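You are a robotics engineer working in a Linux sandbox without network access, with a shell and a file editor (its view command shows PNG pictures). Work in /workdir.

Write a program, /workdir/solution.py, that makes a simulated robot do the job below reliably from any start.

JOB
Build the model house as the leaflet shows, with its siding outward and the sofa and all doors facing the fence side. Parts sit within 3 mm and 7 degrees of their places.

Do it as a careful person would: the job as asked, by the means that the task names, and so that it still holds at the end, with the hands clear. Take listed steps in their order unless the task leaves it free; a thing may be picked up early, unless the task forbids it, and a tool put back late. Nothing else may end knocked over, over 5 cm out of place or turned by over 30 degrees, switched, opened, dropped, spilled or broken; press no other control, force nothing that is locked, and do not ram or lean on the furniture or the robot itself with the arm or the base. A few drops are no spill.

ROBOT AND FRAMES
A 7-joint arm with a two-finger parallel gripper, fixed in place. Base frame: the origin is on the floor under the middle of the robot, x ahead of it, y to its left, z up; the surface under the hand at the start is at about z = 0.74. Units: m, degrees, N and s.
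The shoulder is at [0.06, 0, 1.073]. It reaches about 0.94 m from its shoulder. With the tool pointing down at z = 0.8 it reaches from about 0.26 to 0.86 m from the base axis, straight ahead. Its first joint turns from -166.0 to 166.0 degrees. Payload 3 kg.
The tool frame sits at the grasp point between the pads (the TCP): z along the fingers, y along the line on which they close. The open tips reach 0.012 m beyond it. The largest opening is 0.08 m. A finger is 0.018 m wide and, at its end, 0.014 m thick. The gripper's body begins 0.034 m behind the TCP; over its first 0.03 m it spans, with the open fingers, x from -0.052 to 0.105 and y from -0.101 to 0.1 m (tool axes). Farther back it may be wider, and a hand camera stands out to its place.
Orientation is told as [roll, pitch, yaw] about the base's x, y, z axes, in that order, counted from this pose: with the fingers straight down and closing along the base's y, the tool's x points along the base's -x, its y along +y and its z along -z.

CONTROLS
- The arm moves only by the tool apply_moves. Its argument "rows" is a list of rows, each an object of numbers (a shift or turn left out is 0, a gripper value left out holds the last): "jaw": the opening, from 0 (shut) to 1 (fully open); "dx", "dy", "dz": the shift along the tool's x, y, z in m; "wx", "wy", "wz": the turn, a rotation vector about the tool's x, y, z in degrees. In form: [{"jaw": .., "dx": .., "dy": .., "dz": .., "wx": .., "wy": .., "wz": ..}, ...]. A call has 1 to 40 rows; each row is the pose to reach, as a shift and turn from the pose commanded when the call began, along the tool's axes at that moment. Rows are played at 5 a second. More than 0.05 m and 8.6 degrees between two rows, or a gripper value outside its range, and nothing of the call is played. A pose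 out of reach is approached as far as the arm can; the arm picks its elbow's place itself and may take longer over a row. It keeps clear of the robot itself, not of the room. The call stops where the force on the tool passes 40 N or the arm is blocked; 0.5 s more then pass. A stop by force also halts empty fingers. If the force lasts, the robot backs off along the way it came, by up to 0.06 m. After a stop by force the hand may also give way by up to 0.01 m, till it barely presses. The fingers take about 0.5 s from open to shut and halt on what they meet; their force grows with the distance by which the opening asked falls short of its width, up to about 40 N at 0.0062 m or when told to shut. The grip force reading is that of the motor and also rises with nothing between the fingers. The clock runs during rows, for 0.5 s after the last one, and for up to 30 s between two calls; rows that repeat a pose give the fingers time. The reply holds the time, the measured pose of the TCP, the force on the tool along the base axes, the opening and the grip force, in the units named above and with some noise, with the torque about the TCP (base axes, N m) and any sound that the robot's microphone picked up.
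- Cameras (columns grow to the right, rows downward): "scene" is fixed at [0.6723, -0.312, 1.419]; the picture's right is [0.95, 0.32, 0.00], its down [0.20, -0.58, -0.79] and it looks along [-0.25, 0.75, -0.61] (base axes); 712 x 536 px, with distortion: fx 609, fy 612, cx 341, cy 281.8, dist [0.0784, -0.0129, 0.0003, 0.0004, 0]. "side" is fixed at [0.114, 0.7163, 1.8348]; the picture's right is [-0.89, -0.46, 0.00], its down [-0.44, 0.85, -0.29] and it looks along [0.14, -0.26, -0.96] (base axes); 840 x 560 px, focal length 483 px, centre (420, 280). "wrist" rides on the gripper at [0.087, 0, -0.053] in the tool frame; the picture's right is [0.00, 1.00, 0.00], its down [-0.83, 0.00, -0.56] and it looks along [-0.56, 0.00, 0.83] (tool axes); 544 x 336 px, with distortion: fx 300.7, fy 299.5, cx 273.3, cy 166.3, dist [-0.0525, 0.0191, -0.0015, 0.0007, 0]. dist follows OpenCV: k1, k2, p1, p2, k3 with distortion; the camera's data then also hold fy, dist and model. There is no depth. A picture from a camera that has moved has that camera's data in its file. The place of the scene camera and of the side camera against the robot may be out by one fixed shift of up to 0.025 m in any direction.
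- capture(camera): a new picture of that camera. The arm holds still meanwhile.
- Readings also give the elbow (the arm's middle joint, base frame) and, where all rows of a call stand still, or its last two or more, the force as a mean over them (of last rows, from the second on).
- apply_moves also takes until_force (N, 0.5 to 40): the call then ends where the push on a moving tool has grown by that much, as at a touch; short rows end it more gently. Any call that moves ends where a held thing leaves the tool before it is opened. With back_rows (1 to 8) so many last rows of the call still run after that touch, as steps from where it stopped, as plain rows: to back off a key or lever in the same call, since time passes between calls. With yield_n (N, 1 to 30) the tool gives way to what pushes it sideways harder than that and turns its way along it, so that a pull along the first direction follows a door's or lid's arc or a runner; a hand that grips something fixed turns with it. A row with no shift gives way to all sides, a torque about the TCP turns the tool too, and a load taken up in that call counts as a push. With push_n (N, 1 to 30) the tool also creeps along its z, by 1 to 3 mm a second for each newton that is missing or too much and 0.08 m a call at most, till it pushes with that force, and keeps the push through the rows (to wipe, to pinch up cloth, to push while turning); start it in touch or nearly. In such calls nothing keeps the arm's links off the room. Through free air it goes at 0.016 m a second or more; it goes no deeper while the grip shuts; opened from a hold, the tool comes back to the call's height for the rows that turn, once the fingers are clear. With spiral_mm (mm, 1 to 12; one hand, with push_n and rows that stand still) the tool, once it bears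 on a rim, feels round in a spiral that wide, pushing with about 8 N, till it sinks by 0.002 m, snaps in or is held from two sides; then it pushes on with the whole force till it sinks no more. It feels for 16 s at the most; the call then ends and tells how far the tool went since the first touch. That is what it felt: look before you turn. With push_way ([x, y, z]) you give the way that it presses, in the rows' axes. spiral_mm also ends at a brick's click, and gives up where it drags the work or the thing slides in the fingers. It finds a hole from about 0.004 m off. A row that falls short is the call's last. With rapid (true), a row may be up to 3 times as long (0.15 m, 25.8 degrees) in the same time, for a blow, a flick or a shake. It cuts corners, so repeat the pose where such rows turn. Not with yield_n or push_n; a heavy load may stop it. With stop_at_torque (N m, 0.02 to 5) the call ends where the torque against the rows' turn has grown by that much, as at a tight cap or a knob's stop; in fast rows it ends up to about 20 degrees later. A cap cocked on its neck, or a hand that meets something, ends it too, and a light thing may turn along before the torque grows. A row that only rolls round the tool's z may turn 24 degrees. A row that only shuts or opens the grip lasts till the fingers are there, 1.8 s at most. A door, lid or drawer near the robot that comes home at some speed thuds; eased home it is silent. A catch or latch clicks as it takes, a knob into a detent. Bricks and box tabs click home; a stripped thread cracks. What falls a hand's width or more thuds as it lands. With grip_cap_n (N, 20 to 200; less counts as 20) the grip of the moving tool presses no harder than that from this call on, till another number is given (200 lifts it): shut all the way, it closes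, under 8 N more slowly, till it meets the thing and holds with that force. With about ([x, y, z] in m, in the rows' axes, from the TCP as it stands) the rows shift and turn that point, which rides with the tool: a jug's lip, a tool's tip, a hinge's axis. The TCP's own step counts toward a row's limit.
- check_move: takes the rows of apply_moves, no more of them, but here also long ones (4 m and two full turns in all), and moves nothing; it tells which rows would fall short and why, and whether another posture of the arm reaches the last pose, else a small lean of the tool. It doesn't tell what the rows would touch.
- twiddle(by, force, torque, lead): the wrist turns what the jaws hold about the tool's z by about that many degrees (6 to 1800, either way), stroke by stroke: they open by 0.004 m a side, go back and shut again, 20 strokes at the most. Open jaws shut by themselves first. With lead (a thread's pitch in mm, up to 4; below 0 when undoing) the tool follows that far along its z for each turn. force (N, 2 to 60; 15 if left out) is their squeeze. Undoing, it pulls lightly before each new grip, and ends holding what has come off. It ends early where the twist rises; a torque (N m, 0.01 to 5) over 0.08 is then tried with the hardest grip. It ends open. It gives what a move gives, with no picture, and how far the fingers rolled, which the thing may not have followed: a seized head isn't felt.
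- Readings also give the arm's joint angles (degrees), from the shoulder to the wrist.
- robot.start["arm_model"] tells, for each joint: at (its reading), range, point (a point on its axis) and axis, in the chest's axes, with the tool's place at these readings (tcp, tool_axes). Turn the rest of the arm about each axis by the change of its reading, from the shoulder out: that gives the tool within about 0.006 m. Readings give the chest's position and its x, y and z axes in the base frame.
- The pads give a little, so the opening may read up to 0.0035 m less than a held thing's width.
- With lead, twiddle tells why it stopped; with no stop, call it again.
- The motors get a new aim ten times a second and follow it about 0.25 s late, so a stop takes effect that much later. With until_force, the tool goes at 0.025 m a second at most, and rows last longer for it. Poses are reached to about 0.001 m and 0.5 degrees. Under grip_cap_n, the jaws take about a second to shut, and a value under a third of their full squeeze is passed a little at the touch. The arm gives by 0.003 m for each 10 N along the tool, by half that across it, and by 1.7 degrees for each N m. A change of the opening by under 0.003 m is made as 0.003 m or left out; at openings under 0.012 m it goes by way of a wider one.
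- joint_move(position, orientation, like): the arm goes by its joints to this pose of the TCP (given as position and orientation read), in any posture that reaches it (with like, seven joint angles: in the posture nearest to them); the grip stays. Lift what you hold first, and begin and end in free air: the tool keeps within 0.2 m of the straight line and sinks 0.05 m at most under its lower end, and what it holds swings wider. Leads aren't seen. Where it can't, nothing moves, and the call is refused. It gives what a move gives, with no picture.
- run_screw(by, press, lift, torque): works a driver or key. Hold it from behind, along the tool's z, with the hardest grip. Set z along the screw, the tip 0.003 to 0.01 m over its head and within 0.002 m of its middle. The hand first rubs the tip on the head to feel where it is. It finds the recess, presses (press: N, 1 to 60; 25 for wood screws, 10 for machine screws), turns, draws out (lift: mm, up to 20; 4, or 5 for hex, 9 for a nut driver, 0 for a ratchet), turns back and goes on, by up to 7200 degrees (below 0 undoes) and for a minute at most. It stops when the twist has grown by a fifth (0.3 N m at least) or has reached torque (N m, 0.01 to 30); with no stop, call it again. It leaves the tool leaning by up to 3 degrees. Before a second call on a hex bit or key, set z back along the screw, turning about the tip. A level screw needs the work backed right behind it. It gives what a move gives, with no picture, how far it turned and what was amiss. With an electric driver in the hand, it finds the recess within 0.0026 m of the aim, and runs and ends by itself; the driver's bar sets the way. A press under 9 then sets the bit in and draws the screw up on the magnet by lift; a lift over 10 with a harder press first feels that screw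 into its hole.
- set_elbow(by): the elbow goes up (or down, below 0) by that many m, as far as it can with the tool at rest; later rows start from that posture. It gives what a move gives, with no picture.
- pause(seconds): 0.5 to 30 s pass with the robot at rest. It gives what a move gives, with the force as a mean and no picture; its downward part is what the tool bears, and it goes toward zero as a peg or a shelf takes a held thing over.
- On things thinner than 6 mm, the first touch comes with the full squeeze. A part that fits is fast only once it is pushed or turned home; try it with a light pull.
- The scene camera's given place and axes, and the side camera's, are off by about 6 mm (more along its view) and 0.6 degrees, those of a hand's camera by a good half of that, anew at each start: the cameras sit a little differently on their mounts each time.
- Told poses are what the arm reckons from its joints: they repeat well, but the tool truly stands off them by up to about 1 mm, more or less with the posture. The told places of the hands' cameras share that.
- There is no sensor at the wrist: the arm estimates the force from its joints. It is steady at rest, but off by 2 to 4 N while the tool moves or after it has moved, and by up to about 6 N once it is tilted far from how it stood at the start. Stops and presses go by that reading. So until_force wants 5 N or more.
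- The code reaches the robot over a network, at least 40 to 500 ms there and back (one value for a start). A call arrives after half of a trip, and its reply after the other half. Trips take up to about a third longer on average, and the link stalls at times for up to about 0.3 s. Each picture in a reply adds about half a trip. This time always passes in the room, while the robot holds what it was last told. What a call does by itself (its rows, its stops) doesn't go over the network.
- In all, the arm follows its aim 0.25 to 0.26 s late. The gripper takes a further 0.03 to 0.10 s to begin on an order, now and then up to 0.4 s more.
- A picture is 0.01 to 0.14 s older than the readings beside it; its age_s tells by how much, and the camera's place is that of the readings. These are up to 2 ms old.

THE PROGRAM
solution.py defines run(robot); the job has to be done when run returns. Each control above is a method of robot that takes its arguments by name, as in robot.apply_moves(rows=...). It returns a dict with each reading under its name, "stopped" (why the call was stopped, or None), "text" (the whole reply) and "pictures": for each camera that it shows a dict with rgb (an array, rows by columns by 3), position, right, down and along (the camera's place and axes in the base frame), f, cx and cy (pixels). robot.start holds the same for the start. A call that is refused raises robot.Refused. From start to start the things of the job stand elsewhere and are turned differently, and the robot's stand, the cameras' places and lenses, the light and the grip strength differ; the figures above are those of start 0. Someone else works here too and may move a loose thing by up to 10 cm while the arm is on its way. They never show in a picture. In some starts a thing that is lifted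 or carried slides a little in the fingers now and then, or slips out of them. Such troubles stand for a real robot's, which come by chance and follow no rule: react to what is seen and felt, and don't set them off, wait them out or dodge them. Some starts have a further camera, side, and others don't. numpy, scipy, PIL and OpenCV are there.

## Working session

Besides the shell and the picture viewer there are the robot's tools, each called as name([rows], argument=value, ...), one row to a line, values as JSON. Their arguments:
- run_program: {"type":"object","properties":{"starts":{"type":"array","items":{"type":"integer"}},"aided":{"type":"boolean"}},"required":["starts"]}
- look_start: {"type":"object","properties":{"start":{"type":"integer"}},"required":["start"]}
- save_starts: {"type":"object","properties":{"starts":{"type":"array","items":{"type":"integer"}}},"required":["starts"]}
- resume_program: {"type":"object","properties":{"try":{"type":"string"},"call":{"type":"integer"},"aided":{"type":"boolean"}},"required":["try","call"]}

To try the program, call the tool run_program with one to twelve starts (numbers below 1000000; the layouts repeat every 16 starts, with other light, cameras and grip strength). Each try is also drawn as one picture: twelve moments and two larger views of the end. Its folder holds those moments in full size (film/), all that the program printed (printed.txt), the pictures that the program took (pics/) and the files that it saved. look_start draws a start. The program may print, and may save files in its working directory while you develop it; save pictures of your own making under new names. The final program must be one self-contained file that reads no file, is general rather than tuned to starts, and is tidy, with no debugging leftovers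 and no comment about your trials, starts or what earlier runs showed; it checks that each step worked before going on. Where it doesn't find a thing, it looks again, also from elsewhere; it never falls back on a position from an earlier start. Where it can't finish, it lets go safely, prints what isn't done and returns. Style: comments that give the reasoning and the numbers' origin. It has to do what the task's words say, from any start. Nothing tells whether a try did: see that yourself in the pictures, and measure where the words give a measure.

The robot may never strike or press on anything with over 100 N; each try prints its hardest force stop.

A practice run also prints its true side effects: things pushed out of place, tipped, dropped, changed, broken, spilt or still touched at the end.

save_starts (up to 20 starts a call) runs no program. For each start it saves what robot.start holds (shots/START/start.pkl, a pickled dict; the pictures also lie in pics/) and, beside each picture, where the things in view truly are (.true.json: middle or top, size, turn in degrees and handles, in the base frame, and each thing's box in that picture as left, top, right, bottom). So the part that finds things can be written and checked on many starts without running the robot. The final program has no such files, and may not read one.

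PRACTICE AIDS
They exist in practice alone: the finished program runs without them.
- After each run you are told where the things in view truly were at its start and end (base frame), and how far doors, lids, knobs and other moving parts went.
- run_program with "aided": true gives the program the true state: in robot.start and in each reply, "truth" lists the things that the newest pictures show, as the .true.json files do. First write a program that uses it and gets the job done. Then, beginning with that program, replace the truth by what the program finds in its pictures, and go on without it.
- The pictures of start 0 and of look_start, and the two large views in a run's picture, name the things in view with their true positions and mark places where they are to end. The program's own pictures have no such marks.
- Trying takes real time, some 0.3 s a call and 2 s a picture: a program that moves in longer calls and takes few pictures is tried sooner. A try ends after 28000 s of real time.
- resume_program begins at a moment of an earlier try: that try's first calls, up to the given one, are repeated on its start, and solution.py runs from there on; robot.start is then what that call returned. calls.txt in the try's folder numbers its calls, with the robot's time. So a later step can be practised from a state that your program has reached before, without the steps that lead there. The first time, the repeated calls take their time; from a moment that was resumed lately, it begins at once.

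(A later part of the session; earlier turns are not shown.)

run_program(starts=[224,225,226,227,228,229])

```text
start 224: the program ran to its end; ended at 908 s after 407 calls; force stops 0; side effects: none; picture: runs/030_start224/film.png
truly, at the start (base frame, m): garden base middle [0.279, 0.522, 0.75], turned -49.0 degrees; end wall middle [-0.067, 0.662, 0.789], turned -48.0 degrees; end wall middle [-0.033, 0.692, 0.789], turned -48.0 degrees; window wall middle [0.0, 0.722, 0.785], turned -48.0 degrees; door wall middle [-0.1, 0.632, 0.785], turned -48.0 degrees; fence panel middle [0.021, 0.801, 0.768], turned -48.0 degrees; fence panel middle [0.081, 0.734, 0.768], turned -48.0 degrees; model sofa middle [0.013, 0.53, 0.753], turned -120.0 degrees; model water heater middle [0.213, 0.342, 0.763], turned 147.0 degrees; attic floor middle [0.787, 0.31, 0.753], turned -36.0 degrees; house roof middle [0.48, 0.347, 0.768], turned -44.0 degrees; chimney middle [0.367, 0.302, 0.761], turned 49.0 degrees; model garage middle [0.623, 0.244, 0.762], turned -53.0 degrees; garage roof middle [0.625, 0.429, 0.748], turned -157.0 degrees; model pool middle [0.163, 0.398, 0.75], turned 86.0 degrees; model doghouse middle [0.423, 0.262, 0.755], turned -95.0 degrees
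truly, at the end (base frame, m): garden base middle [0.279, 0.52, 0.75], turned -49.0 degrees; end wall middle [0.214, 0.647, 0.791], turned -139.0 degrees; end wall middle [0.297, 0.552, 0.791], turned 41.0 degrees; window wall middle [0.289, 0.63, 0.787], turned 131.0 degrees; door wall middle [0.221, 0.57, 0.787], turned -49.0 degrees; fence panel middle [0.132, 0.554, 0.77], turned -49.0 degrees; fence panel middle [0.194, 0.484, 0.77], turned -48.0 degrees; model sofa middle [0.25, 0.619, 0.768], turned -48.0 degrees; model water heater middle [0.288, 0.583, 0.776], turned 145.0 degrees; attic floor middle [0.255, 0.601, 0.835], turned 131.0 degrees; house roof middle [0.255, 0.6, 0.858], turned -49.0 degrees; chimney middle [0.288, 0.561, 0.877], turned 41.0 degrees; model garage middle [0.338, 0.52, 0.777], turned -48.0 degrees; garage roof middle [0.339, 0.52, 0.8], turned -48.0 degrees; model pool middle [0.4, 0.461, 0.765], turned 127.0 degrees; model doghouse middle [0.326, 0.397, 0.77], turned -48.0 degrees
right fence: it slipped out of the fingers

start 225: the program ran to its end; ended at 773 s after 365 calls; force stops 0; side effects: none; picture: runs/030_start225/film.png
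truly, at the start (base frame, m): garden base middle [0.348, 0.436, 0.75], turned -47.0 degrees; end wall middle [0.064, 0.606, 0.789], turned -29.0 degrees; end wall middle [0.086, 0.646, 0.789], turned -29.0 degrees; window wall middle [0.108, 0.685, 0.785], turned -29.0 degrees; door wall middle [0.042, 0.567, 0.785], turned -29.0 degrees; fence panel middle [0.102, 0.766, 0.768], turned -29.0 degrees; fence panel middle [0.18, 0.723, 0.768], turned -29.0 degrees; model sofa middle [0.354, 0.107, 0.753], turned 75.0 degrees; model water heater middle [0.245, 0.318, 0.763], turned 59.0 degrees; attic floor middle [0.794, 0.217, 0.753], turned 44.0 degrees; house roof middle [0.449, 0.157, 0.768], turned -41.0 degrees; chimney middle [0.286, 0.256, 0.761], turned 37.0 degrees; model garage middle [0.437, 0.014, 0.762], turned -149.0 degrees; garage roof middle [0.581, 0.025, 0.748], turned 154.0 degrees; model pool middle [0.194, 0.25, 0.75], turned -113.0 degrees; model doghouse middle [0.652, 0.277, 0.755], turned 163.0 degrees
truly, at the end (base frame, m): garden base middle [0.348, 0.436, 0.75], turned -47.0 degrees; end wall middle [0.279, 0.561, 0.791], turned -137.0 degrees; end wall middle [0.365, 0.469, 0.791], turned 43.0 degrees; window wall middle [0.355, 0.545, 0.787], turned 133.0 degrees; door wall middle [0.289, 0.484, 0.787], turned -47.0 degrees; fence panel middle [0.265, 0.396, 0.77], turned -47.0 degrees; fence panel middle [0.2, 0.464, 0.77], turned -46.0 degrees; model sofa middle [0.315, 0.533, 0.768], turned -47.0 degrees; model water heater middle [0.356, 0.499, 0.776], turned 75.0 degrees; attic floor middle [0.322, 0.515, 0.835], turned 133.0 degrees; house roof middle [0.322, 0.515, 0.858], turned -47.0 degrees; chimney middle [0.357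, 0.477, 0.877], turned 43.0 degrees; model garage middle [0.408, 0.438, 0.777], turned -47.0 degrees; garage roof middle [0.409, 0.438, 0.8], turned -47.0 degrees; model pool middle [0.471, 0.381, 0.765], turned -159.0 degrees; model doghouse middle [0.399, 0.315, 0.77], turned -47.0 degrees

start 226: the program ran to its end; ended at 938 s after 454 calls; force stops 0; side effects: none; picture: runs/030_start226/film.png
truly, at the start (base frame, m): garden base middle [0.275, 0.456, 0.75], turned -55.0 degrees; end wall middle [-0.009, 0.635, 0.789], turned -39.0 degrees; end wall middle [0.019, 0.67, 0.789], turned -39.0 degrees; window wall middle [0.047, 0.705, 0.785], turned -39.0 degrees; door wall middle [-0.037, 0.599, 0.785], turned -39.0 degrees; fence panel middle [0.054, 0.786, 0.768], turned -39.0 degrees; fence panel middle [0.124, 0.73, 0.768], turned -39.0 degrees; model sofa middle [0.009, 0.468, 0.753], turned 41.0 degrees; model water heater middle [0.62, 0.226, 0.763], turned -45.0 degrees; attic floor middle [0.515, 0.281, 0.753], turned -51.0 degrees; house roof middle [0.381, 0.149, 0.768], turned 133.0 degrees; chimney middle [0.532, 0.403, 0.761], turned 4.0 degrees; model garage middle [0.648, 0.152, 0.762], turned 141.0 degrees; garage roof middle [0.775, 0.294, 0.748], turned 20.0 degrees; model pool middle [0.158, 0.315, 0.75], turned 21.0 degrees; model doghouse middle [0.537, 0.112, 0.755], turned -139.0 degrees
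truly, at the end (base frame, m): garden base middle [0.275, 0.456, 0.75], turned -55.0 degrees; end wall middle [0.223, 0.589, 0.791], turned -145.0 degrees; end wall middle [0.297, 0.486, 0.791], turned 35.0 degrees; window wall middle [0.297, 0.564, 0.787], turned 125.0 degrees; door wall middle [0.224, 0.511, 0.787], turned -55.0 degrees; fence panel middle [0.133, 0.504, 0.77], turned -55.0 degrees; fence panel middle [0.187, 0.428, 0.77], turned -54.0 degrees; model sofa middle [0.256, 0.556, 0.768], turned -55.0 degrees; model water heater middle [0.291, 0.518, 0.776], turned 1.0 degrees; attic floor middle [0.26, 0.538, 0.835], turned -54.0 degrees; house roof middle [0.26, 0.538, 0.858], turned -55.0 degrees; chimney middle [0.29, 0.496, 0.877], turned 35.0 degrees; model garage middle [0.335, 0.45, 0.777], turned -55.0 degrees; garage roof middle [0.335, 0.45, 0.8], turned 125.0 degrees; model pool middle [0.389, 0.385, 0.765], turned 61.0 degrees; model doghouse middle [0.311, 0.329, 0.77], turned -55.0 degrees
right wall: it doesn't go in
garage: it isn't where it was

start 227: the program ran to its end; ended at 972 s after 416 calls; force stops 0; side effects: none; picture: runs/030_start227/film.png
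truly, at the start (base frame, m): garden base middle [0.333, 0.487, 0.75], turned -46.0 degrees; end wall middle [0.084, 0.72, 0.789], turned -54.0 degrees; end wall middle [0.12, 0.747, 0.789], turned -54.0 degrees; window wall middle [0.157, 0.773, 0.785], turned -54.0 degrees; door wall middle [0.048, 0.693, 0.785], turned -54.0 degrees; fence panel middle [0.185, 0.85, 0.768], turned -54.0 degrees; fence panel middle [0.238, 0.777, 0.768], turned -54.0 degrees; model sofa middle [0.134, 0.42, 0.753], turned -65.0 degrees; model water heater middle [0.046, 0.474, 0.763], turned -138.0 degrees; attic floor middle [0.783, 0.393, 0.753], turned 134.0 degrees; house roof middle [0.534, 0.311, 0.768], turned -119.0 degrees; chimney middle [0.426, 0.097, 0.761], turned 148.0 degrees; model garage middle [0.692, 0.155, 0.762], turned 58.0 degrees; garage roof middle [0.41, 0.168, 0.748], turned -46.0 degrees; model pool middle [0.221, 0.336, 0.75], turned -104.0 degrees; model doghouse middle [0.65, 0.266, 0.755], turned 94.0 degrees
truly, at the end (base frame, m): garden base middle [0.33, 0.484, 0.75], turned -47.0 degrees; end wall middle [0.261, 0.608, 0.791], turned -137.0 degrees; end wall middle [0.348, 0.517, 0.791], turned 43.0 degrees; window wall middle [0.337, 0.594, 0.787], turned 133.0 degrees; door wall middle [0.272, 0.532, 0.787], turned -46.0 degrees; fence panel middle [0.183, 0.512, 0.77], turned -46.0 degrees; fence panel middle [0.247, 0.444, 0.77], turned -47.0 degrees; model sofa middle [0.298, 0.581, 0.768], turned -47.0 degrees; model water heater middle [0.338, 0.548, 0.776], turned -154.0 degrees; attic floor middle [0.304, 0.563, 0.835], turned 134.0 degrees; house roof middle [0.304, 0.563, 0.858], turned -46.0 degrees; chimney middle [0.34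, 0.525, 0.877], turned 134.0 degrees; model garage middle [0.39, 0.486, 0.777], turned -46.0 degrees; garage roof middle [0.39, 0.486, 0.8], turned 134.0 degrees; model pool middle [0.453, 0.43, 0.765], turned -53.0 degrees; model doghouse middle [0.383, 0.363, 0.77], turned -47.0 degrees
doghouse: it isn't where it was

start 228: the program ran to its end; ended at 801 s after 371 calls; force stops 0; side effects: none; picture: runs/030_start228/film.png
truly, at the start (base frame, m): garden base middle [0.369, 0.486, 0.75], turned -44.0 degrees; end wall middle [0.055, 0.634, 0.789], turned -27.0 degrees; end wall middle [0.075, 0.674, 0.789], turned -27.0 degrees; window wall middle [0.096, 0.714, 0.785], turned -27.0 degrees; door wall middle [0.034, 0.594, 0.785], turned -27.0 degrees; fence panel middle [0.087, 0.795, 0.768], turned -27.0 degrees; fence panel middle [0.167, 0.754, 0.768], turned -27.0 degrees; model sofa middle [0.112, 0.46, 0.753], turned -50.0 degrees; model water heater middle [0.422, 0.088, 0.763], turned -48.0 degrees; attic floor middle [0.608, 0.306, 0.753], turned -34.0 degrees; house roof middle [0.496, 0.22, 0.768], turned -46.0 degrees; chimney middle [0.384, 0.273, 0.761], turned 85.0 degrees; model garage middle [0.612, 0.034, 0.762], turned -11.0 degrees; garage roof middle [0.386, 0.188, 0.748], turned 47.0 degrees; model pool middle [0.277, 0.328, 0.75], turned -35.0 degrees; model doghouse middle [0.591, 0.139, 0.755], turned -119.0 degrees
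truly, at the end (base frame, m): garden base middle [0.369, 0.486, 0.75], turned -44.0 degrees; end wall middle [0.294, 0.607, 0.791], turned -134.0 degrees; end wall middle [0.385, 0.519, 0.791], turned 46.0 degrees; window wall middle [0.371, 0.596, 0.787], turned 136.0 degrees; door wall middle [0.308, 0.531, 0.787], turned -44.0 degrees; fence panel middle [0.22, 0.509, 0.77], turned -45.0 degrees; fence panel middle [0.287, 0.442, 0.77], turned -44.0 degrees; model sofa middle [0.332, 0.582, 0.768], turned -44.0 degrees; model water heater middle [0.374, 0.55, 0.776], turned -18.0 degrees; attic floor middle [0.339, 0.564, 0.835], turned -44.0 degrees; house roof middle [0.339, 0.564, 0.858], turned -44.0 degrees; chimney middle [0.376, 0.528, 0.877], turned 136.0 degrees; model garage middle [0.43, 0.49, 0.777], turned -44.0 degrees; garage roof middle [0.43, 0.491, 0.8], turned 136.0 degrees; model pool middle [0.494, 0.437, 0.765], turned 48.0 degrees; model doghouse middle [0.427, 0.368, 0.77], turned -44.0 degrees

start 229: the program ran to its end; ended at 837 s after 366 calls; force stops 0; side effects: none; picture: runs/030_start229/film.png
truly, at the start (base frame, m): garden base middle [0.557, -0.172, 0.75], turned -136.0 degrees; end wall middle [0.687, 0.163, 0.789], turned -114.0 degrees; end wall middle [0.728, 0.144, 0.789], turned -114.0 degrees; window wall middle [0.769, 0.125, 0.785], turned -114.0 degrees; door wall middle [0.646, 0.181, 0.785], turned -114.0 degrees; fence panel middle [0.849, 0.138, 0.768], turned -114.0 degrees; fence panel middle [0.812, 0.056, 0.768], turned -114.0 degrees; model sofa middle [0.483, -0.006, 0.753], turned 113.0 degrees; model water heater middle [0.268, -0.157, 0.763], turned -69.0 degrees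; attic floor middle [0.362, -0.528, 0.753], turned -95.0 degrees; house roof middle [0.268, -0.332, 0.768], turned -128.0 degrees; chimney middle [0.212, -0.169, 0.761], turned 28.0 degrees; model garage middle [0.153, -0.277, 0.762], turned 146.0 degrees; garage roof middle [0.054, -0.38, 0.748], turned -89.0 degrees; model pool middle [0.514, 0.079, 0.75], turned 105.0 degrees; model doghouse middle [0.131, -0.473, 0.755], turned 68.0 degrees
truly, at the end (base frame, m): garden base middle [0.557, -0.172, 0.75], turned -136.0 degrees; end wall middle [0.681, -0.101, 0.791], turned 134.0 degrees; end wall middle [0.59, -0.189, 0.791], turned -46.0 degrees; window wall middle [0.667, -0.178, 0.787], turned 44.0 degrees; door wall middle [0.605, -0.112, 0.787], turned -136.0 degrees; fence panel middle [0.584, -0.024, 0.77], turned -136.0 degrees; fence panel middle [0.516, -0.089, 0.77], turned -136.0 degrees; model sofa middle [0.654, -0.138, 0.768], turned -136.0 degrees; model water heater middle [0.621, -0.179, 0.776], turned -22.0 degrees; attic floor middle [0.636, -0.145, 0.835], turned 44.0 degrees; house roof middle [0.636, -0.145, 0.858], turned -136.0 degrees; chimney middle [0.598, -0.181, 0.877], turned 134.0 degrees; model garage middle [0.56, -0.232, 0.777], turned -136.0 degrees; garage roof middle [0.56, -0.232, 0.8], turned 45.0 degrees; model pool middle [0.504, -0.296, 0.765], turned 123.0 degrees; model doghouse middle [0.437, -0.226, 0.77], turned -136.0 degrees
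```

```bash
cd /workdir && ls runs/030_start224 && cat runs/030_start226/printed.txt && cat src/b_kit.py
```

```text
calls.txt
film
film.png
pics
printed.txt
solution.py
right wall: it doesn't go in
garage: it isn't where it was
# ---------------------------------------------------------------- the kit
# All sizes are in mm, measured once on close pictures of the parts. A part's frame has z up,
# its origin in the middle of the face it rests on when built in, and its front (siding, door,
# seat) toward -y. The base's origin is the middle of its lawn, with the fence side toward -y.

HOUSE_X, HOUSE_Y = -75.0, 35.0
WALL_HIGH, TAB_DEEP = 62.0, 8.0


def above(z):
    return lambda a, b: max(a[2], b[2]) > z + 0.01


def on_front(s, y, cx, wide, z0, z1, paint=None):
    """A painted rectangle on a face that looks toward -y."""
    s.loop(np.array([(cx - wide / 2, y, z0), (cx + wide / 2, y, z0),
                     (cx + wide / 2, y, z1), (cx - wide / 2, y, z1)]), -Y)
    if paint:
        s.spots([(cx + i * wide, y, z0 + k * (z1 - z0))
                 for i in (-0.25, 0, 0.25) for k in (0.25, 0.5, 0.75)], -Y, paint)


def lawn_map():
    """The base's paints every 5 mm: fine enough to tell a fallen wall from the wooden floors."""
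    points = np.array(list(itertools.product(range(-165, 166, 5), range(-105, 106, 5), (0, -10))), float)
    paints = np.where(points[:, 2] < 0, "wood", "green")
    for paint, middle, size, is_round in [
            ("grey", (HOUSE_X, -59), (16, 92), False), ("grey", (40, -47), (44, 116), False),
            ("grey", (124, 52), 64, True), ("wood", (124, 52), 51, True),
            ("wood", (HOUSE_X, HOUSE_Y), (133, 96), False),
            ("wood", (40, 45), (49, 67), False), ("wood", (124, -45), (23, 29), False)]:
        paints[np.linalg.norm((points[:, :2] - middle) / size, 2 if is_round else np.inf, axis=1) <= 0.5] = paint
    return points * MM, paints


def make_base():
    s = Shape().solid(box(330, 210, (-20, 0)), edges=lambda a, b: min(a[2], b[2]) > -1)
    hx, hy = HOUSE_X, HOUSE_Y
    for opening in [(hx, hy - 45, 95.8, 6.7), (hx, hy + 45, 95.8, 6.7),
                    (hx - 63, hy, 6.7, 72.8), (hx + 63, hy, 6.7, 72.8),
                    (-122, -88, 51.2, 5.7), (-28, -88, 51.2, 5.7),
                    (40, 45, 49.2, 67.2), (124, -45, 23.2, 29.2), (-93, 43, 45.2, 21.2)]:
        s.loop(rect(*opening, 0), Z)
    for ring in [(124, 52, 51.2), (124, 52, 64.3), (-41, 49, 19.2)]:
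        s.loop(circle(*ring, 0, 48), Z)
    for x, y in ((hx - 8, -14), (hx + 8, -14), (18, 11), (62, 11)):   # path and driveway
        s.line((x, -105, 0), (x, y, 0), Z)
    s.spots([(x, y, 0) for x in (-155, -110, -40, 5, 80, 155) for y in (-70, -40)], Z, "green")
    s.spots([(x, y, 0) for x in (-155, 5, 80) for y in (10, 50, 95)], Z, "green")
    s.spots([(x, y, 0) for x in (-120, -95, -70, -45) for y in (10, 68)], Z, "wood")
    s.spots([(40, y, 0) for y in (-85, -55, -25, -5)], Z, "grey")
    s.spots([(40, 30, 0), (40, 60, 0), (124, 52, 0), (124, -45, 0)], Z, "wood")   # the recesses' floors
    s.finish().paint_map = lawn_map()
    return s


def make_table():
    """Its origin is the middle of its top, with the robot toward -y."""
    s = Shape().solid(box(1200, 700, (-25, 0)), bevel=2, edges=lambda a, b: min(a[2], b[2]) > -1)
    s.spots([(x, -330, 0) for x in range(-550, 551, 100)], Z, "table")
    s.spots([(x, y, 0) for x in (-580, 580) for y in range(-300, 100, 100)], Z, "table")
    return s.finish()


def make_surroundings():
    """In the table's frame: the wall with its brochure rack, the water cooler and the dispenser."""
    s = Shape()
    for x, y in (((-900, 900), (290, 500)), ((-900, -620), (-150, 290)), ((650, 900), (150, 290))):
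        s.solid(box(x, y, (0, 1000)), edges=False)
    return s.finish()


RACK_WALL_SLOTS = [(0, y) for y in (-67.5, -22.5, 22.5, 67.5)]
RACK_FENCE_SLOTS = [(x, 135.5) for x in (-45, 45)]


def make_rack(loaded=False):
    """Its origin lies on its top, midway between the two middle wall slots."""
    s = Shape().solid(box(176, (-89, 157), (-18, 0)), edges=above(-18))
    s.spots([(x, y, 0) for x in (-80, -68, 68, 80) for y in range(-80, 100, 30)], Z, "slate")
    s.spots([(x, y, 0) for x in (-70, -25, 25, 70) for y in (110, 150)], Z, "slate")
    for x, y in () if loaded else RACK_FENCE_SLOTS:
        s.loop(rect(x, y, 51.2, 5.7, 0), Z)
    for (_, y), side in itertools.product(() if loaded else RACK_WALL_SLOTS, (-3.35, 3.35)):
        s.line((-36, y + side, 0), (36, y + side, 0), Z)
    for _, y in RACK_WALL_SLOTS if loaded else ():
        s.solid(box(96, (y - 3, y + 3), (0, WALL_HIGH)), edges=lambda a, b: a[0] != b[0] and a[2] > 0)
        s.spots([(x, y, WALL_HIGH) for x in range(-42, 43, 12)], Z, "wood")
    return s.finish()


def make_leaflet():
    """A board that leans back from its foot, with all the room under it counted as solid."""
    lean = turn(X, 60)
    face = apply(lean, rect(0, 155, 424, 310, 0)) + 2 * Z
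    s = Shape().solid(np.r_[face, face * [1, 1, 0], rect(0, 90, 424, 180, 0)], edges=False)
    s.loop(face, lean[:3, 2])
    s.loop(apply(lean, rect(102, 45.5, 108, 69, 0)) + 2 * Z, lean[:3, 2])   # the view from above
    printed = {"green": [(60, 27), (90, 27), (132, 20), (150, 40), (-62, 38), (-85, 22)],
               "red": [(60, 48), (60, 68), (90, 48), (90, 68), (-120, 72), (-105, 68)],
               "paper": [(x, y) for x in (-185, -25, 25, 185) for y in (25, 60)]}
    for paint, places in printed.items():
        s.spots(apply(lean, [(x, y, 0) for x, y in places]) + 2 * Z, lean[:3, 2], paint)
    return s.finish()


def make_wall(long, windows, door=False, peg=False):
    s = Shape().solid(box(long, 6, (0, WALL_HIGH)))
    s.solid(box(long - 24, 6, (-TAB_DEEP, 0)), edges=False)
    for x in windows:
        on_front(s, -3, x, 22.5, 22.5, 47.5, "glass")
    if door:
        on_front(s, -3, 0, 19, 0, 45, "door")
    if peg:
        s.solid(drum(5, WALL_HIGH, WALL_HIGH + 7.5, 12), edges=False)
    along = np.linspace(-long / 2 + 5, long / 2 - 5, 9)
    s.spots([(x, -3, z) for x in along for z in (52, 57)], -Y, "yellow")
    s.spots([(x, -3, z) for x in along[[0, 1, 2, 6, 7, 8]] for z in (8, 15)], -Y, "yellow")
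    s.spots([(x, 3, z) for x in along for z in (15, 35, 55)], Y, "wood")
    s.spots([(x, 0, WALL_HIGH) for x in along], Z, "wood")
    for side in (-1, 1):
        s.spots([(side * long / 2, 0, z) for z in (10, 25, 40, 55)], side * X, "wood")
    return s.finish()


def make_fence():
    s = Shape().solid(box(76, 4.5, (0, 5)), "white", bevel=0.4)
    for x in range(-35, 36, 10):
        s.solid(box((x - 3, x + 3), 4.5, (5, 28)), "white", bevel=0.6, edges=above(5), step=8)
    s.solid(box(70, 3, (16, 20)), edges=False)
    s.solid(box(50, 4.5, (-TAB_DEEP, 0)), edges=False)
    return s.finish()


def make_sofa():
    s = Shape().solid(box(44, 20, (0, 14)), "blue", bevel=2,
                      edges=lambda a, b: min(a[2], b[2]) < 1 or max(a[1], b[1]) < 0)
    s.solid(box(43.6, (4, 10), (14, 26)), "blue", bevel=2, edges=above(14))
    for x in ((-21.8, -17), (17, 21.8)):
        s.solid(box(x, (-10, 4), (14, 20)), "blue", bevel=1.5,
                edges=lambda a, b: max(a[2], b[2]) > 15 and min(a[1], b[1]) < 0)
    return s.finish()


def make_heater():
    s = Shape().solid(np.r_[drum(18, 0, 39), circle(0, 0, 16.5, 41), circle(0, 0, 13, 42)], edges=False)
    for a, b in zip(circle(0, 0, 18, 0), np.roll(circle(0, 0, 18, 0), 1, axis=0)):
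        out = unit(a + b)
        s.line(a, b, out, -Z, bevel=1, rim_only=True)
        s.line(a + 42 * Z, b + 42 * Z, out, Z, bevel=3.5, rim_only=True)
        s.line(a + Z, a + 39 * Z, out, apply(turn(Z, 360 / 32), out), rim_only=True)
    for z in (10, 20, 30):
        for p in circle(0, 0, 18, z, 8):
            s.spots(p, unit(p * [1, 1, 0]), "steel")
    s.spots(circle(0, 0, 11, 42, 6), Z, "steel")
    return s.solid(drum(6, 42, 47, 16), edges=above(42)).finish()


def make_attic():
    s = Shape().solid(box(140, 100, (0, 8)), "wood", step=12)
    s.solid(box(50, 12, (8, 26)), "wood", bevel=0.8, step=8)
    for x in (-63, 63):
        s.loop(circle(x, 0, 6.6, 8, 16), Z)
    return s.finish()


ROOF_RIDGE, ROOF_EAVE = 44.0, 1.3
CHIMNEY_X = 52.0


def make_house_roof():
    def slope(y):
        return ROOF_RIDGE - abs(y) * (ROOF_RIDGE - ROOF_EAVE) / 56

    ends = [(x, y, slope(y)) for x in (-75, 75) for y in (-56, 0, 56)]
    s = Shape().solid(np.r_[rect(0, 0, 150, 112, 0), ends], "red", step=12,
                      edges=lambda a, b: a[1] != 0 or b[1] != 0)
    s.solid(box((-43, 27), 12, (slope(6), 56)), "red", bevel=1.2, edges=above(slope(6)), step=8)
    half = 7.6
    for side in (-1, 1):
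        normal = (0, side * (ROOF_RIDGE - ROOF_EAVE), 56)
        rim = [(CHIMNEY_X + i * half, side * j * half, slope(j * half))
               for i, j in ((-1, 0), (-1, 1), (1, 1), (1, 0))]
        for a, b in zip(rim, rim[1:]):
            s.line(a, b, normal)
    return s.finish()


def make_chimney():
    s = Shape().solid(box(14, 14, (0, 39)), "brick", bevel=0.5, edges=lambda a, b: min(a[2], b[2]) < 1)
    return s.solid(box(17, 17, (39, 43)), "dark", bevel=0.5).finish()


def make_garage():
    s = Shape().solid(box(48, 66, (0, 44)))
    s.loop(rect(0, 0, 38, 56, 44), Z)
    on_front(s, -33, 0, 38, 4, 36, "grey")
    for side in (-1, 1):
        s.spots([(side * 24, y, z) for y in (-24, -8, 8, 24) for z in (10, 22, 34)], side * X, "yellow")
        s.spots([(side * 21.5, y, 44) for y in (-24, -8, 8, 24)], Z, "yellow")
        s.spots([(x, side * 30.5, 44) for x in (-15, 0, 15)], Z, "yellow")
        s.spots([(side * 22, -33, 10), (side * 22, -33, 28), (side * 10, -33, 41)], -Y, "yellow")
    s.spots([(x, 33, z) for x in (-10, 0, 10) for z in (12, 20, 28)], Y, "yellow")
    # Only the shade of its hollow tells its top from its bottom.
    s.spots([(x, y, 44) for x in (-15, 0, 15) for y in (-24, -8, 8, 24)], Z, "shade")
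    s.spots([(x, y, 0) for x in (-15, 0, 15) for y in (-24, -8, 8, 24)], -Z, "yellow")
    return s.finish()


def make_garage_roof():
    s = Shape().solid(box(54, 72, (0, 9)), "dark", bevel=0.5, step=10)
    s.loop(rect(0, 0, 37, 55, -8), -Z)
    s.spots([(x, y, -8) for x in range(-14, 15, 7) for y in range(-24, 25, 8)], -Z, "wood")
    return s.solid(box(37, 55, (-8, 0)), edges=False).finish()


def make_pool():
    s = Shape().solid(drum(50, 0, 20, 48))
    s.loop(circle(0, 0, 45, 20, 48), Z)
    s.spots(np.r_[circle(0, 0, 34, 20, 12), circle(0, 0, 16, 20, 6)], Z, "water")
    s.spots(circle(0, 0, 34, 0, 6), -Z, "white")
    for p in circle(0, 0, 50, 10, 8):
        s.spots(p, unit(p * [1, 1, 0]), "white")
    return s.finish()


def make_doghouse():
    ridge = [(0, -14, 30), (0, 14, 30)]
    s = Shape().solid(np.r_[box(22, 28, (0, 20)), ridge], bevel=0.6)
    arch = [(5.2 * np.cos(a), -14, 12.3 + 5.2 * np.sin(a)) for a in np.linspace(0, np.pi, 6)]
    s.loop(np.array([(5.2, -14, 4.5), *arch, (-5.2, -14, 4.5)]), -Y)
    s.spots([(x, -14, z) for x in (-2.5, 0, 2.5) for z in (7.5, 10.5, 13.5)], -Y, "hole")
    s.spots([(0, -14, 1.5), (0, -14, 22), (-8, -14, 6), (8, -14, 6), (-8, -14, 15), (8, -14, 15)], -Y, "orange")
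    s.spots([(x, 14, z) for x in (-2.5, 0, 2.5) for z in (7.5, 10.5, 13.5)], Y, "orange")
    s.spots([(x, y, 0) for x in (-6, 6) for y in (-9, 0, 9)], -Z, "orange")
    for side in (-1, 1):
        s.spots([(side * 11, y, z) for y in (-9, 0, 9) for z in (6, 14)], side * X, "orange")
        s.spots([(side * x, y, 30 - x * 10 / 11) for x in (3, 7) for y in (-9, 0, 9)],
                unit((side * 10, 0, 11)), "orange")
    return s.finish()


def make_finger(side):
    """In the tool's axes, with its pad's face at y = 0."""
    s, mirror = Shape(), np.array([1, side, 1])
    s.solid(box(18, (0, 14.6), (-5, 12)) * mirror, edges=False)
    s.solid(np.r_[box(18, (9, 16), (-5, -4)), box(21, (17, 27), (-34, -19))] * mirror, edges=False)
    s.line(mirror * (9, 9.35, -3), mirror * (9, 9.35, 7), X)      # dark pad against white finger
    s.line(mirror * (9, 1, 10.15), mirror * (9, 8, 10.15), X)     # the pad's tip, rounded off
    s.line(mirror * (7, 8.55, -5.1), mirror * (-7, 8.55, -5.1), -Z)   # the pad's back
    s.halo = 2 * MM
    return s.finish()


def kind(shape, paints, period, grips=()):
    """Tells a shape what a search for it and a grasp on it have to know.

    paints: what to look for; period: the turn about z after which it is the same (0: round);
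    grips: boxes with the axes along which the jaws may close on them.
    """
    shape.paints, shape.period, shape.grips = paints, period, grips
    shape.likes = [turn(Z, a) for a in np.arange(0, 360, period or 15)]
    return shape


def wall_kind(long, windows, **features):
    return kind(make_wall(long, windows, **features), ("yellow", "wood"), 360,
                [(box(long, 6, (0, WALL_HIGH)), "y"), (box(long - 24, 6, (-TAB_DEEP, WALL_HIGH)), "z")])


BASE = kind(make_base(), ("green",), 360)
RACK, FULL_RACK = kind(make_rack(), ("slate",), 360), kind(make_rack(loaded=True), ("slate",), 360)
TABLE_TOP = kind(make_table(), ("table",), 360)
LEAFLET, SURROUNDINGS = make_leaflet(), make_surroundings()
LOOSE = {   # the large and plain ones first: each one found narrows the search for the rest
    "house roof": kind(make_house_roof(), ("red",), 360, [(box((-43, 27), 12, (40, 56)), "y")]),
    "attic floor": kind(make_attic(), ("wood",), 180, [(box(50, 12, (8, 26)), "xy")]),
    "garage": kind(make_garage(), ("yellow",), 360, [(box(48, 66, (0, 44)), "xy")]),
    "garage roof": kind(make_garage_roof(), ("dark",), 180, [(box(54, 72, (0, 9)), "xy")]),
    "pool": kind(make_pool(), ("water",), 0, [(box(6, 50, (0, 20)), "y")]),
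    "sofa": kind(make_sofa(), ("blue",), 360, [(box(44, 20, (0, 19)), "x"), (box(44, 20, (0, 17)), "y")]),
    "doghouse": kind(make_doghouse(), ("orange",), 360, [(box(22, 28, (0, 20)), "x"), (box(20, 28, (0, 24)), "y")]),
    "chimney": kind(make_chimney(), ("brick", "dark"), 90,
                    [(box(17, 17, (39, 43)), "y"), (box(14, 14, (0, 39)), "y"), (box(14, 14, (0, 43)), "z")]),
    "heater": kind(make_heater(), ("steel",), 0, [(box(6, 18, (0, 39)), "y"), (box(6, 6, (0, 47)), "z")]),
}
WALLS = {"end wall": wall_kind(96, [0], peg=True), "door wall": wall_kind(119, [-37, 37], door=True),
         "window wall": wall_kind(119, [-37, 0, 37])}
FENCE = kind(make_fence(), ("white",), 180, [(box(76, 4.5, (0, 28)), "xy"), (box(50, 4.5, (-TAB_DEEP, 28)), "z")])
KINDS = {**LOOSE, **WALLS, "fence": FENCE}


class Place:
    """Where a part is to go (mm, degrees), in the frame of what carries it.

    entry: how far above its place the part is when it starts to fit in.
    lead_in: the way down to there, as (shift along the part, height, tilt).
    rest: the pose in which it is let go at that spot, the one it settles in, and how unwelcome
    that is as a stop on the way.
    """

    def __init__(self, carrier, at, entry, lead_in=(), rest=(np.eye(4), np.eye(4), 1.5)):
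        self.carrier, self.entry = carrier, entry * MM
        self.rest, self.settled, self.cost = rest
        self.seat = max(2 * MM, 0.3 * self.entry) if entry else 12 * MM   # from here it drops home by itself
        self.at = flat(*np.multiply(at[:3], MM), at[3])
        self.lead_in = [shift(x * MM, 0, z * MM) @ turn(Y, tilt)
                        for x, z, tilt in [*(lead_in or [(0, entry + 12, 0)]), (0, entry + 3, 0)]]


class Step:
    def __init__(self, name, part, *place):
        self.name, self.shape, self.place = name, KINDS[part], Place(*place)


# A long wall has only 0.5 mm a side between the end walls, but these can lean outward a little.
# So one corner dips in first and pushes its end wall aside, which makes room for the other.
BETWEEN_WALLS = [(-2.5, WALL_HIGH + 14, 4), (-2.5, WALL_HIGH, 4), (2, WALL_HIGH, 4), (2, WALL_HIGH - 5, 0),
                 (0, WALL_HIGH - 9, 0)]

# The leaflet's steps 2 to 8. Within a step the lower part comes first, to leave the hand room.
STEPS = [
    Step("sofa", "sofa", "base", (-93, 43, -5, 0), 5),
    Step("heater", "heater", "base", (-41, 49, -7, 0), 7),
    Step("left wall", "end wall", "base", (HOUSE_X - 63, HOUSE_Y, 0, -90), TAB_DEEP),
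    Step("right wall", "end wall", "base", (HOUSE_X + 63, HOUSE_Y, 0, 90), TAB_DEEP),
    Step("door wall", "door wall", "base", (HOUSE_X, HOUSE_Y - 45, 0, 0), TAB_DEEP, BETWEEN_WALLS),
    Step("window wall", "window wall", "base", (HOUSE_X, HOUSE_Y + 45, 0, 180), TAB_DEEP, BETWEEN_WALLS),
    Step("garage", "garage", "base", (40, 45, -5, 0), 5),
    Step("attic floor", "attic floor", "base", (HOUSE_X, HOUSE_Y, WALL_HIGH, 0), 7.5),
    Step("garage roof", "garage roof", "garage", (0, 0, 44, 0), 8),
    Step("house roof", "house roof", "attic floor", (0, 0, 8, 0), 18),
    Step("pool", "pool", "base", (124, 52, -5, 0), 5),
    Step("doghouse", "doghouse", "base", (124, -45, -5, 0), 5),
    Step("chimney", "chimney", "house roof", (CHIMNEY_X, 0, 26, 0), 18),
    Step("right fence", "fence", "base", (-28, -88, 0, 0), TAB_DEEP),
    Step("left fence", "fence", "base", (-122, -88, 0, 0), TAB_DEEP),
]
```

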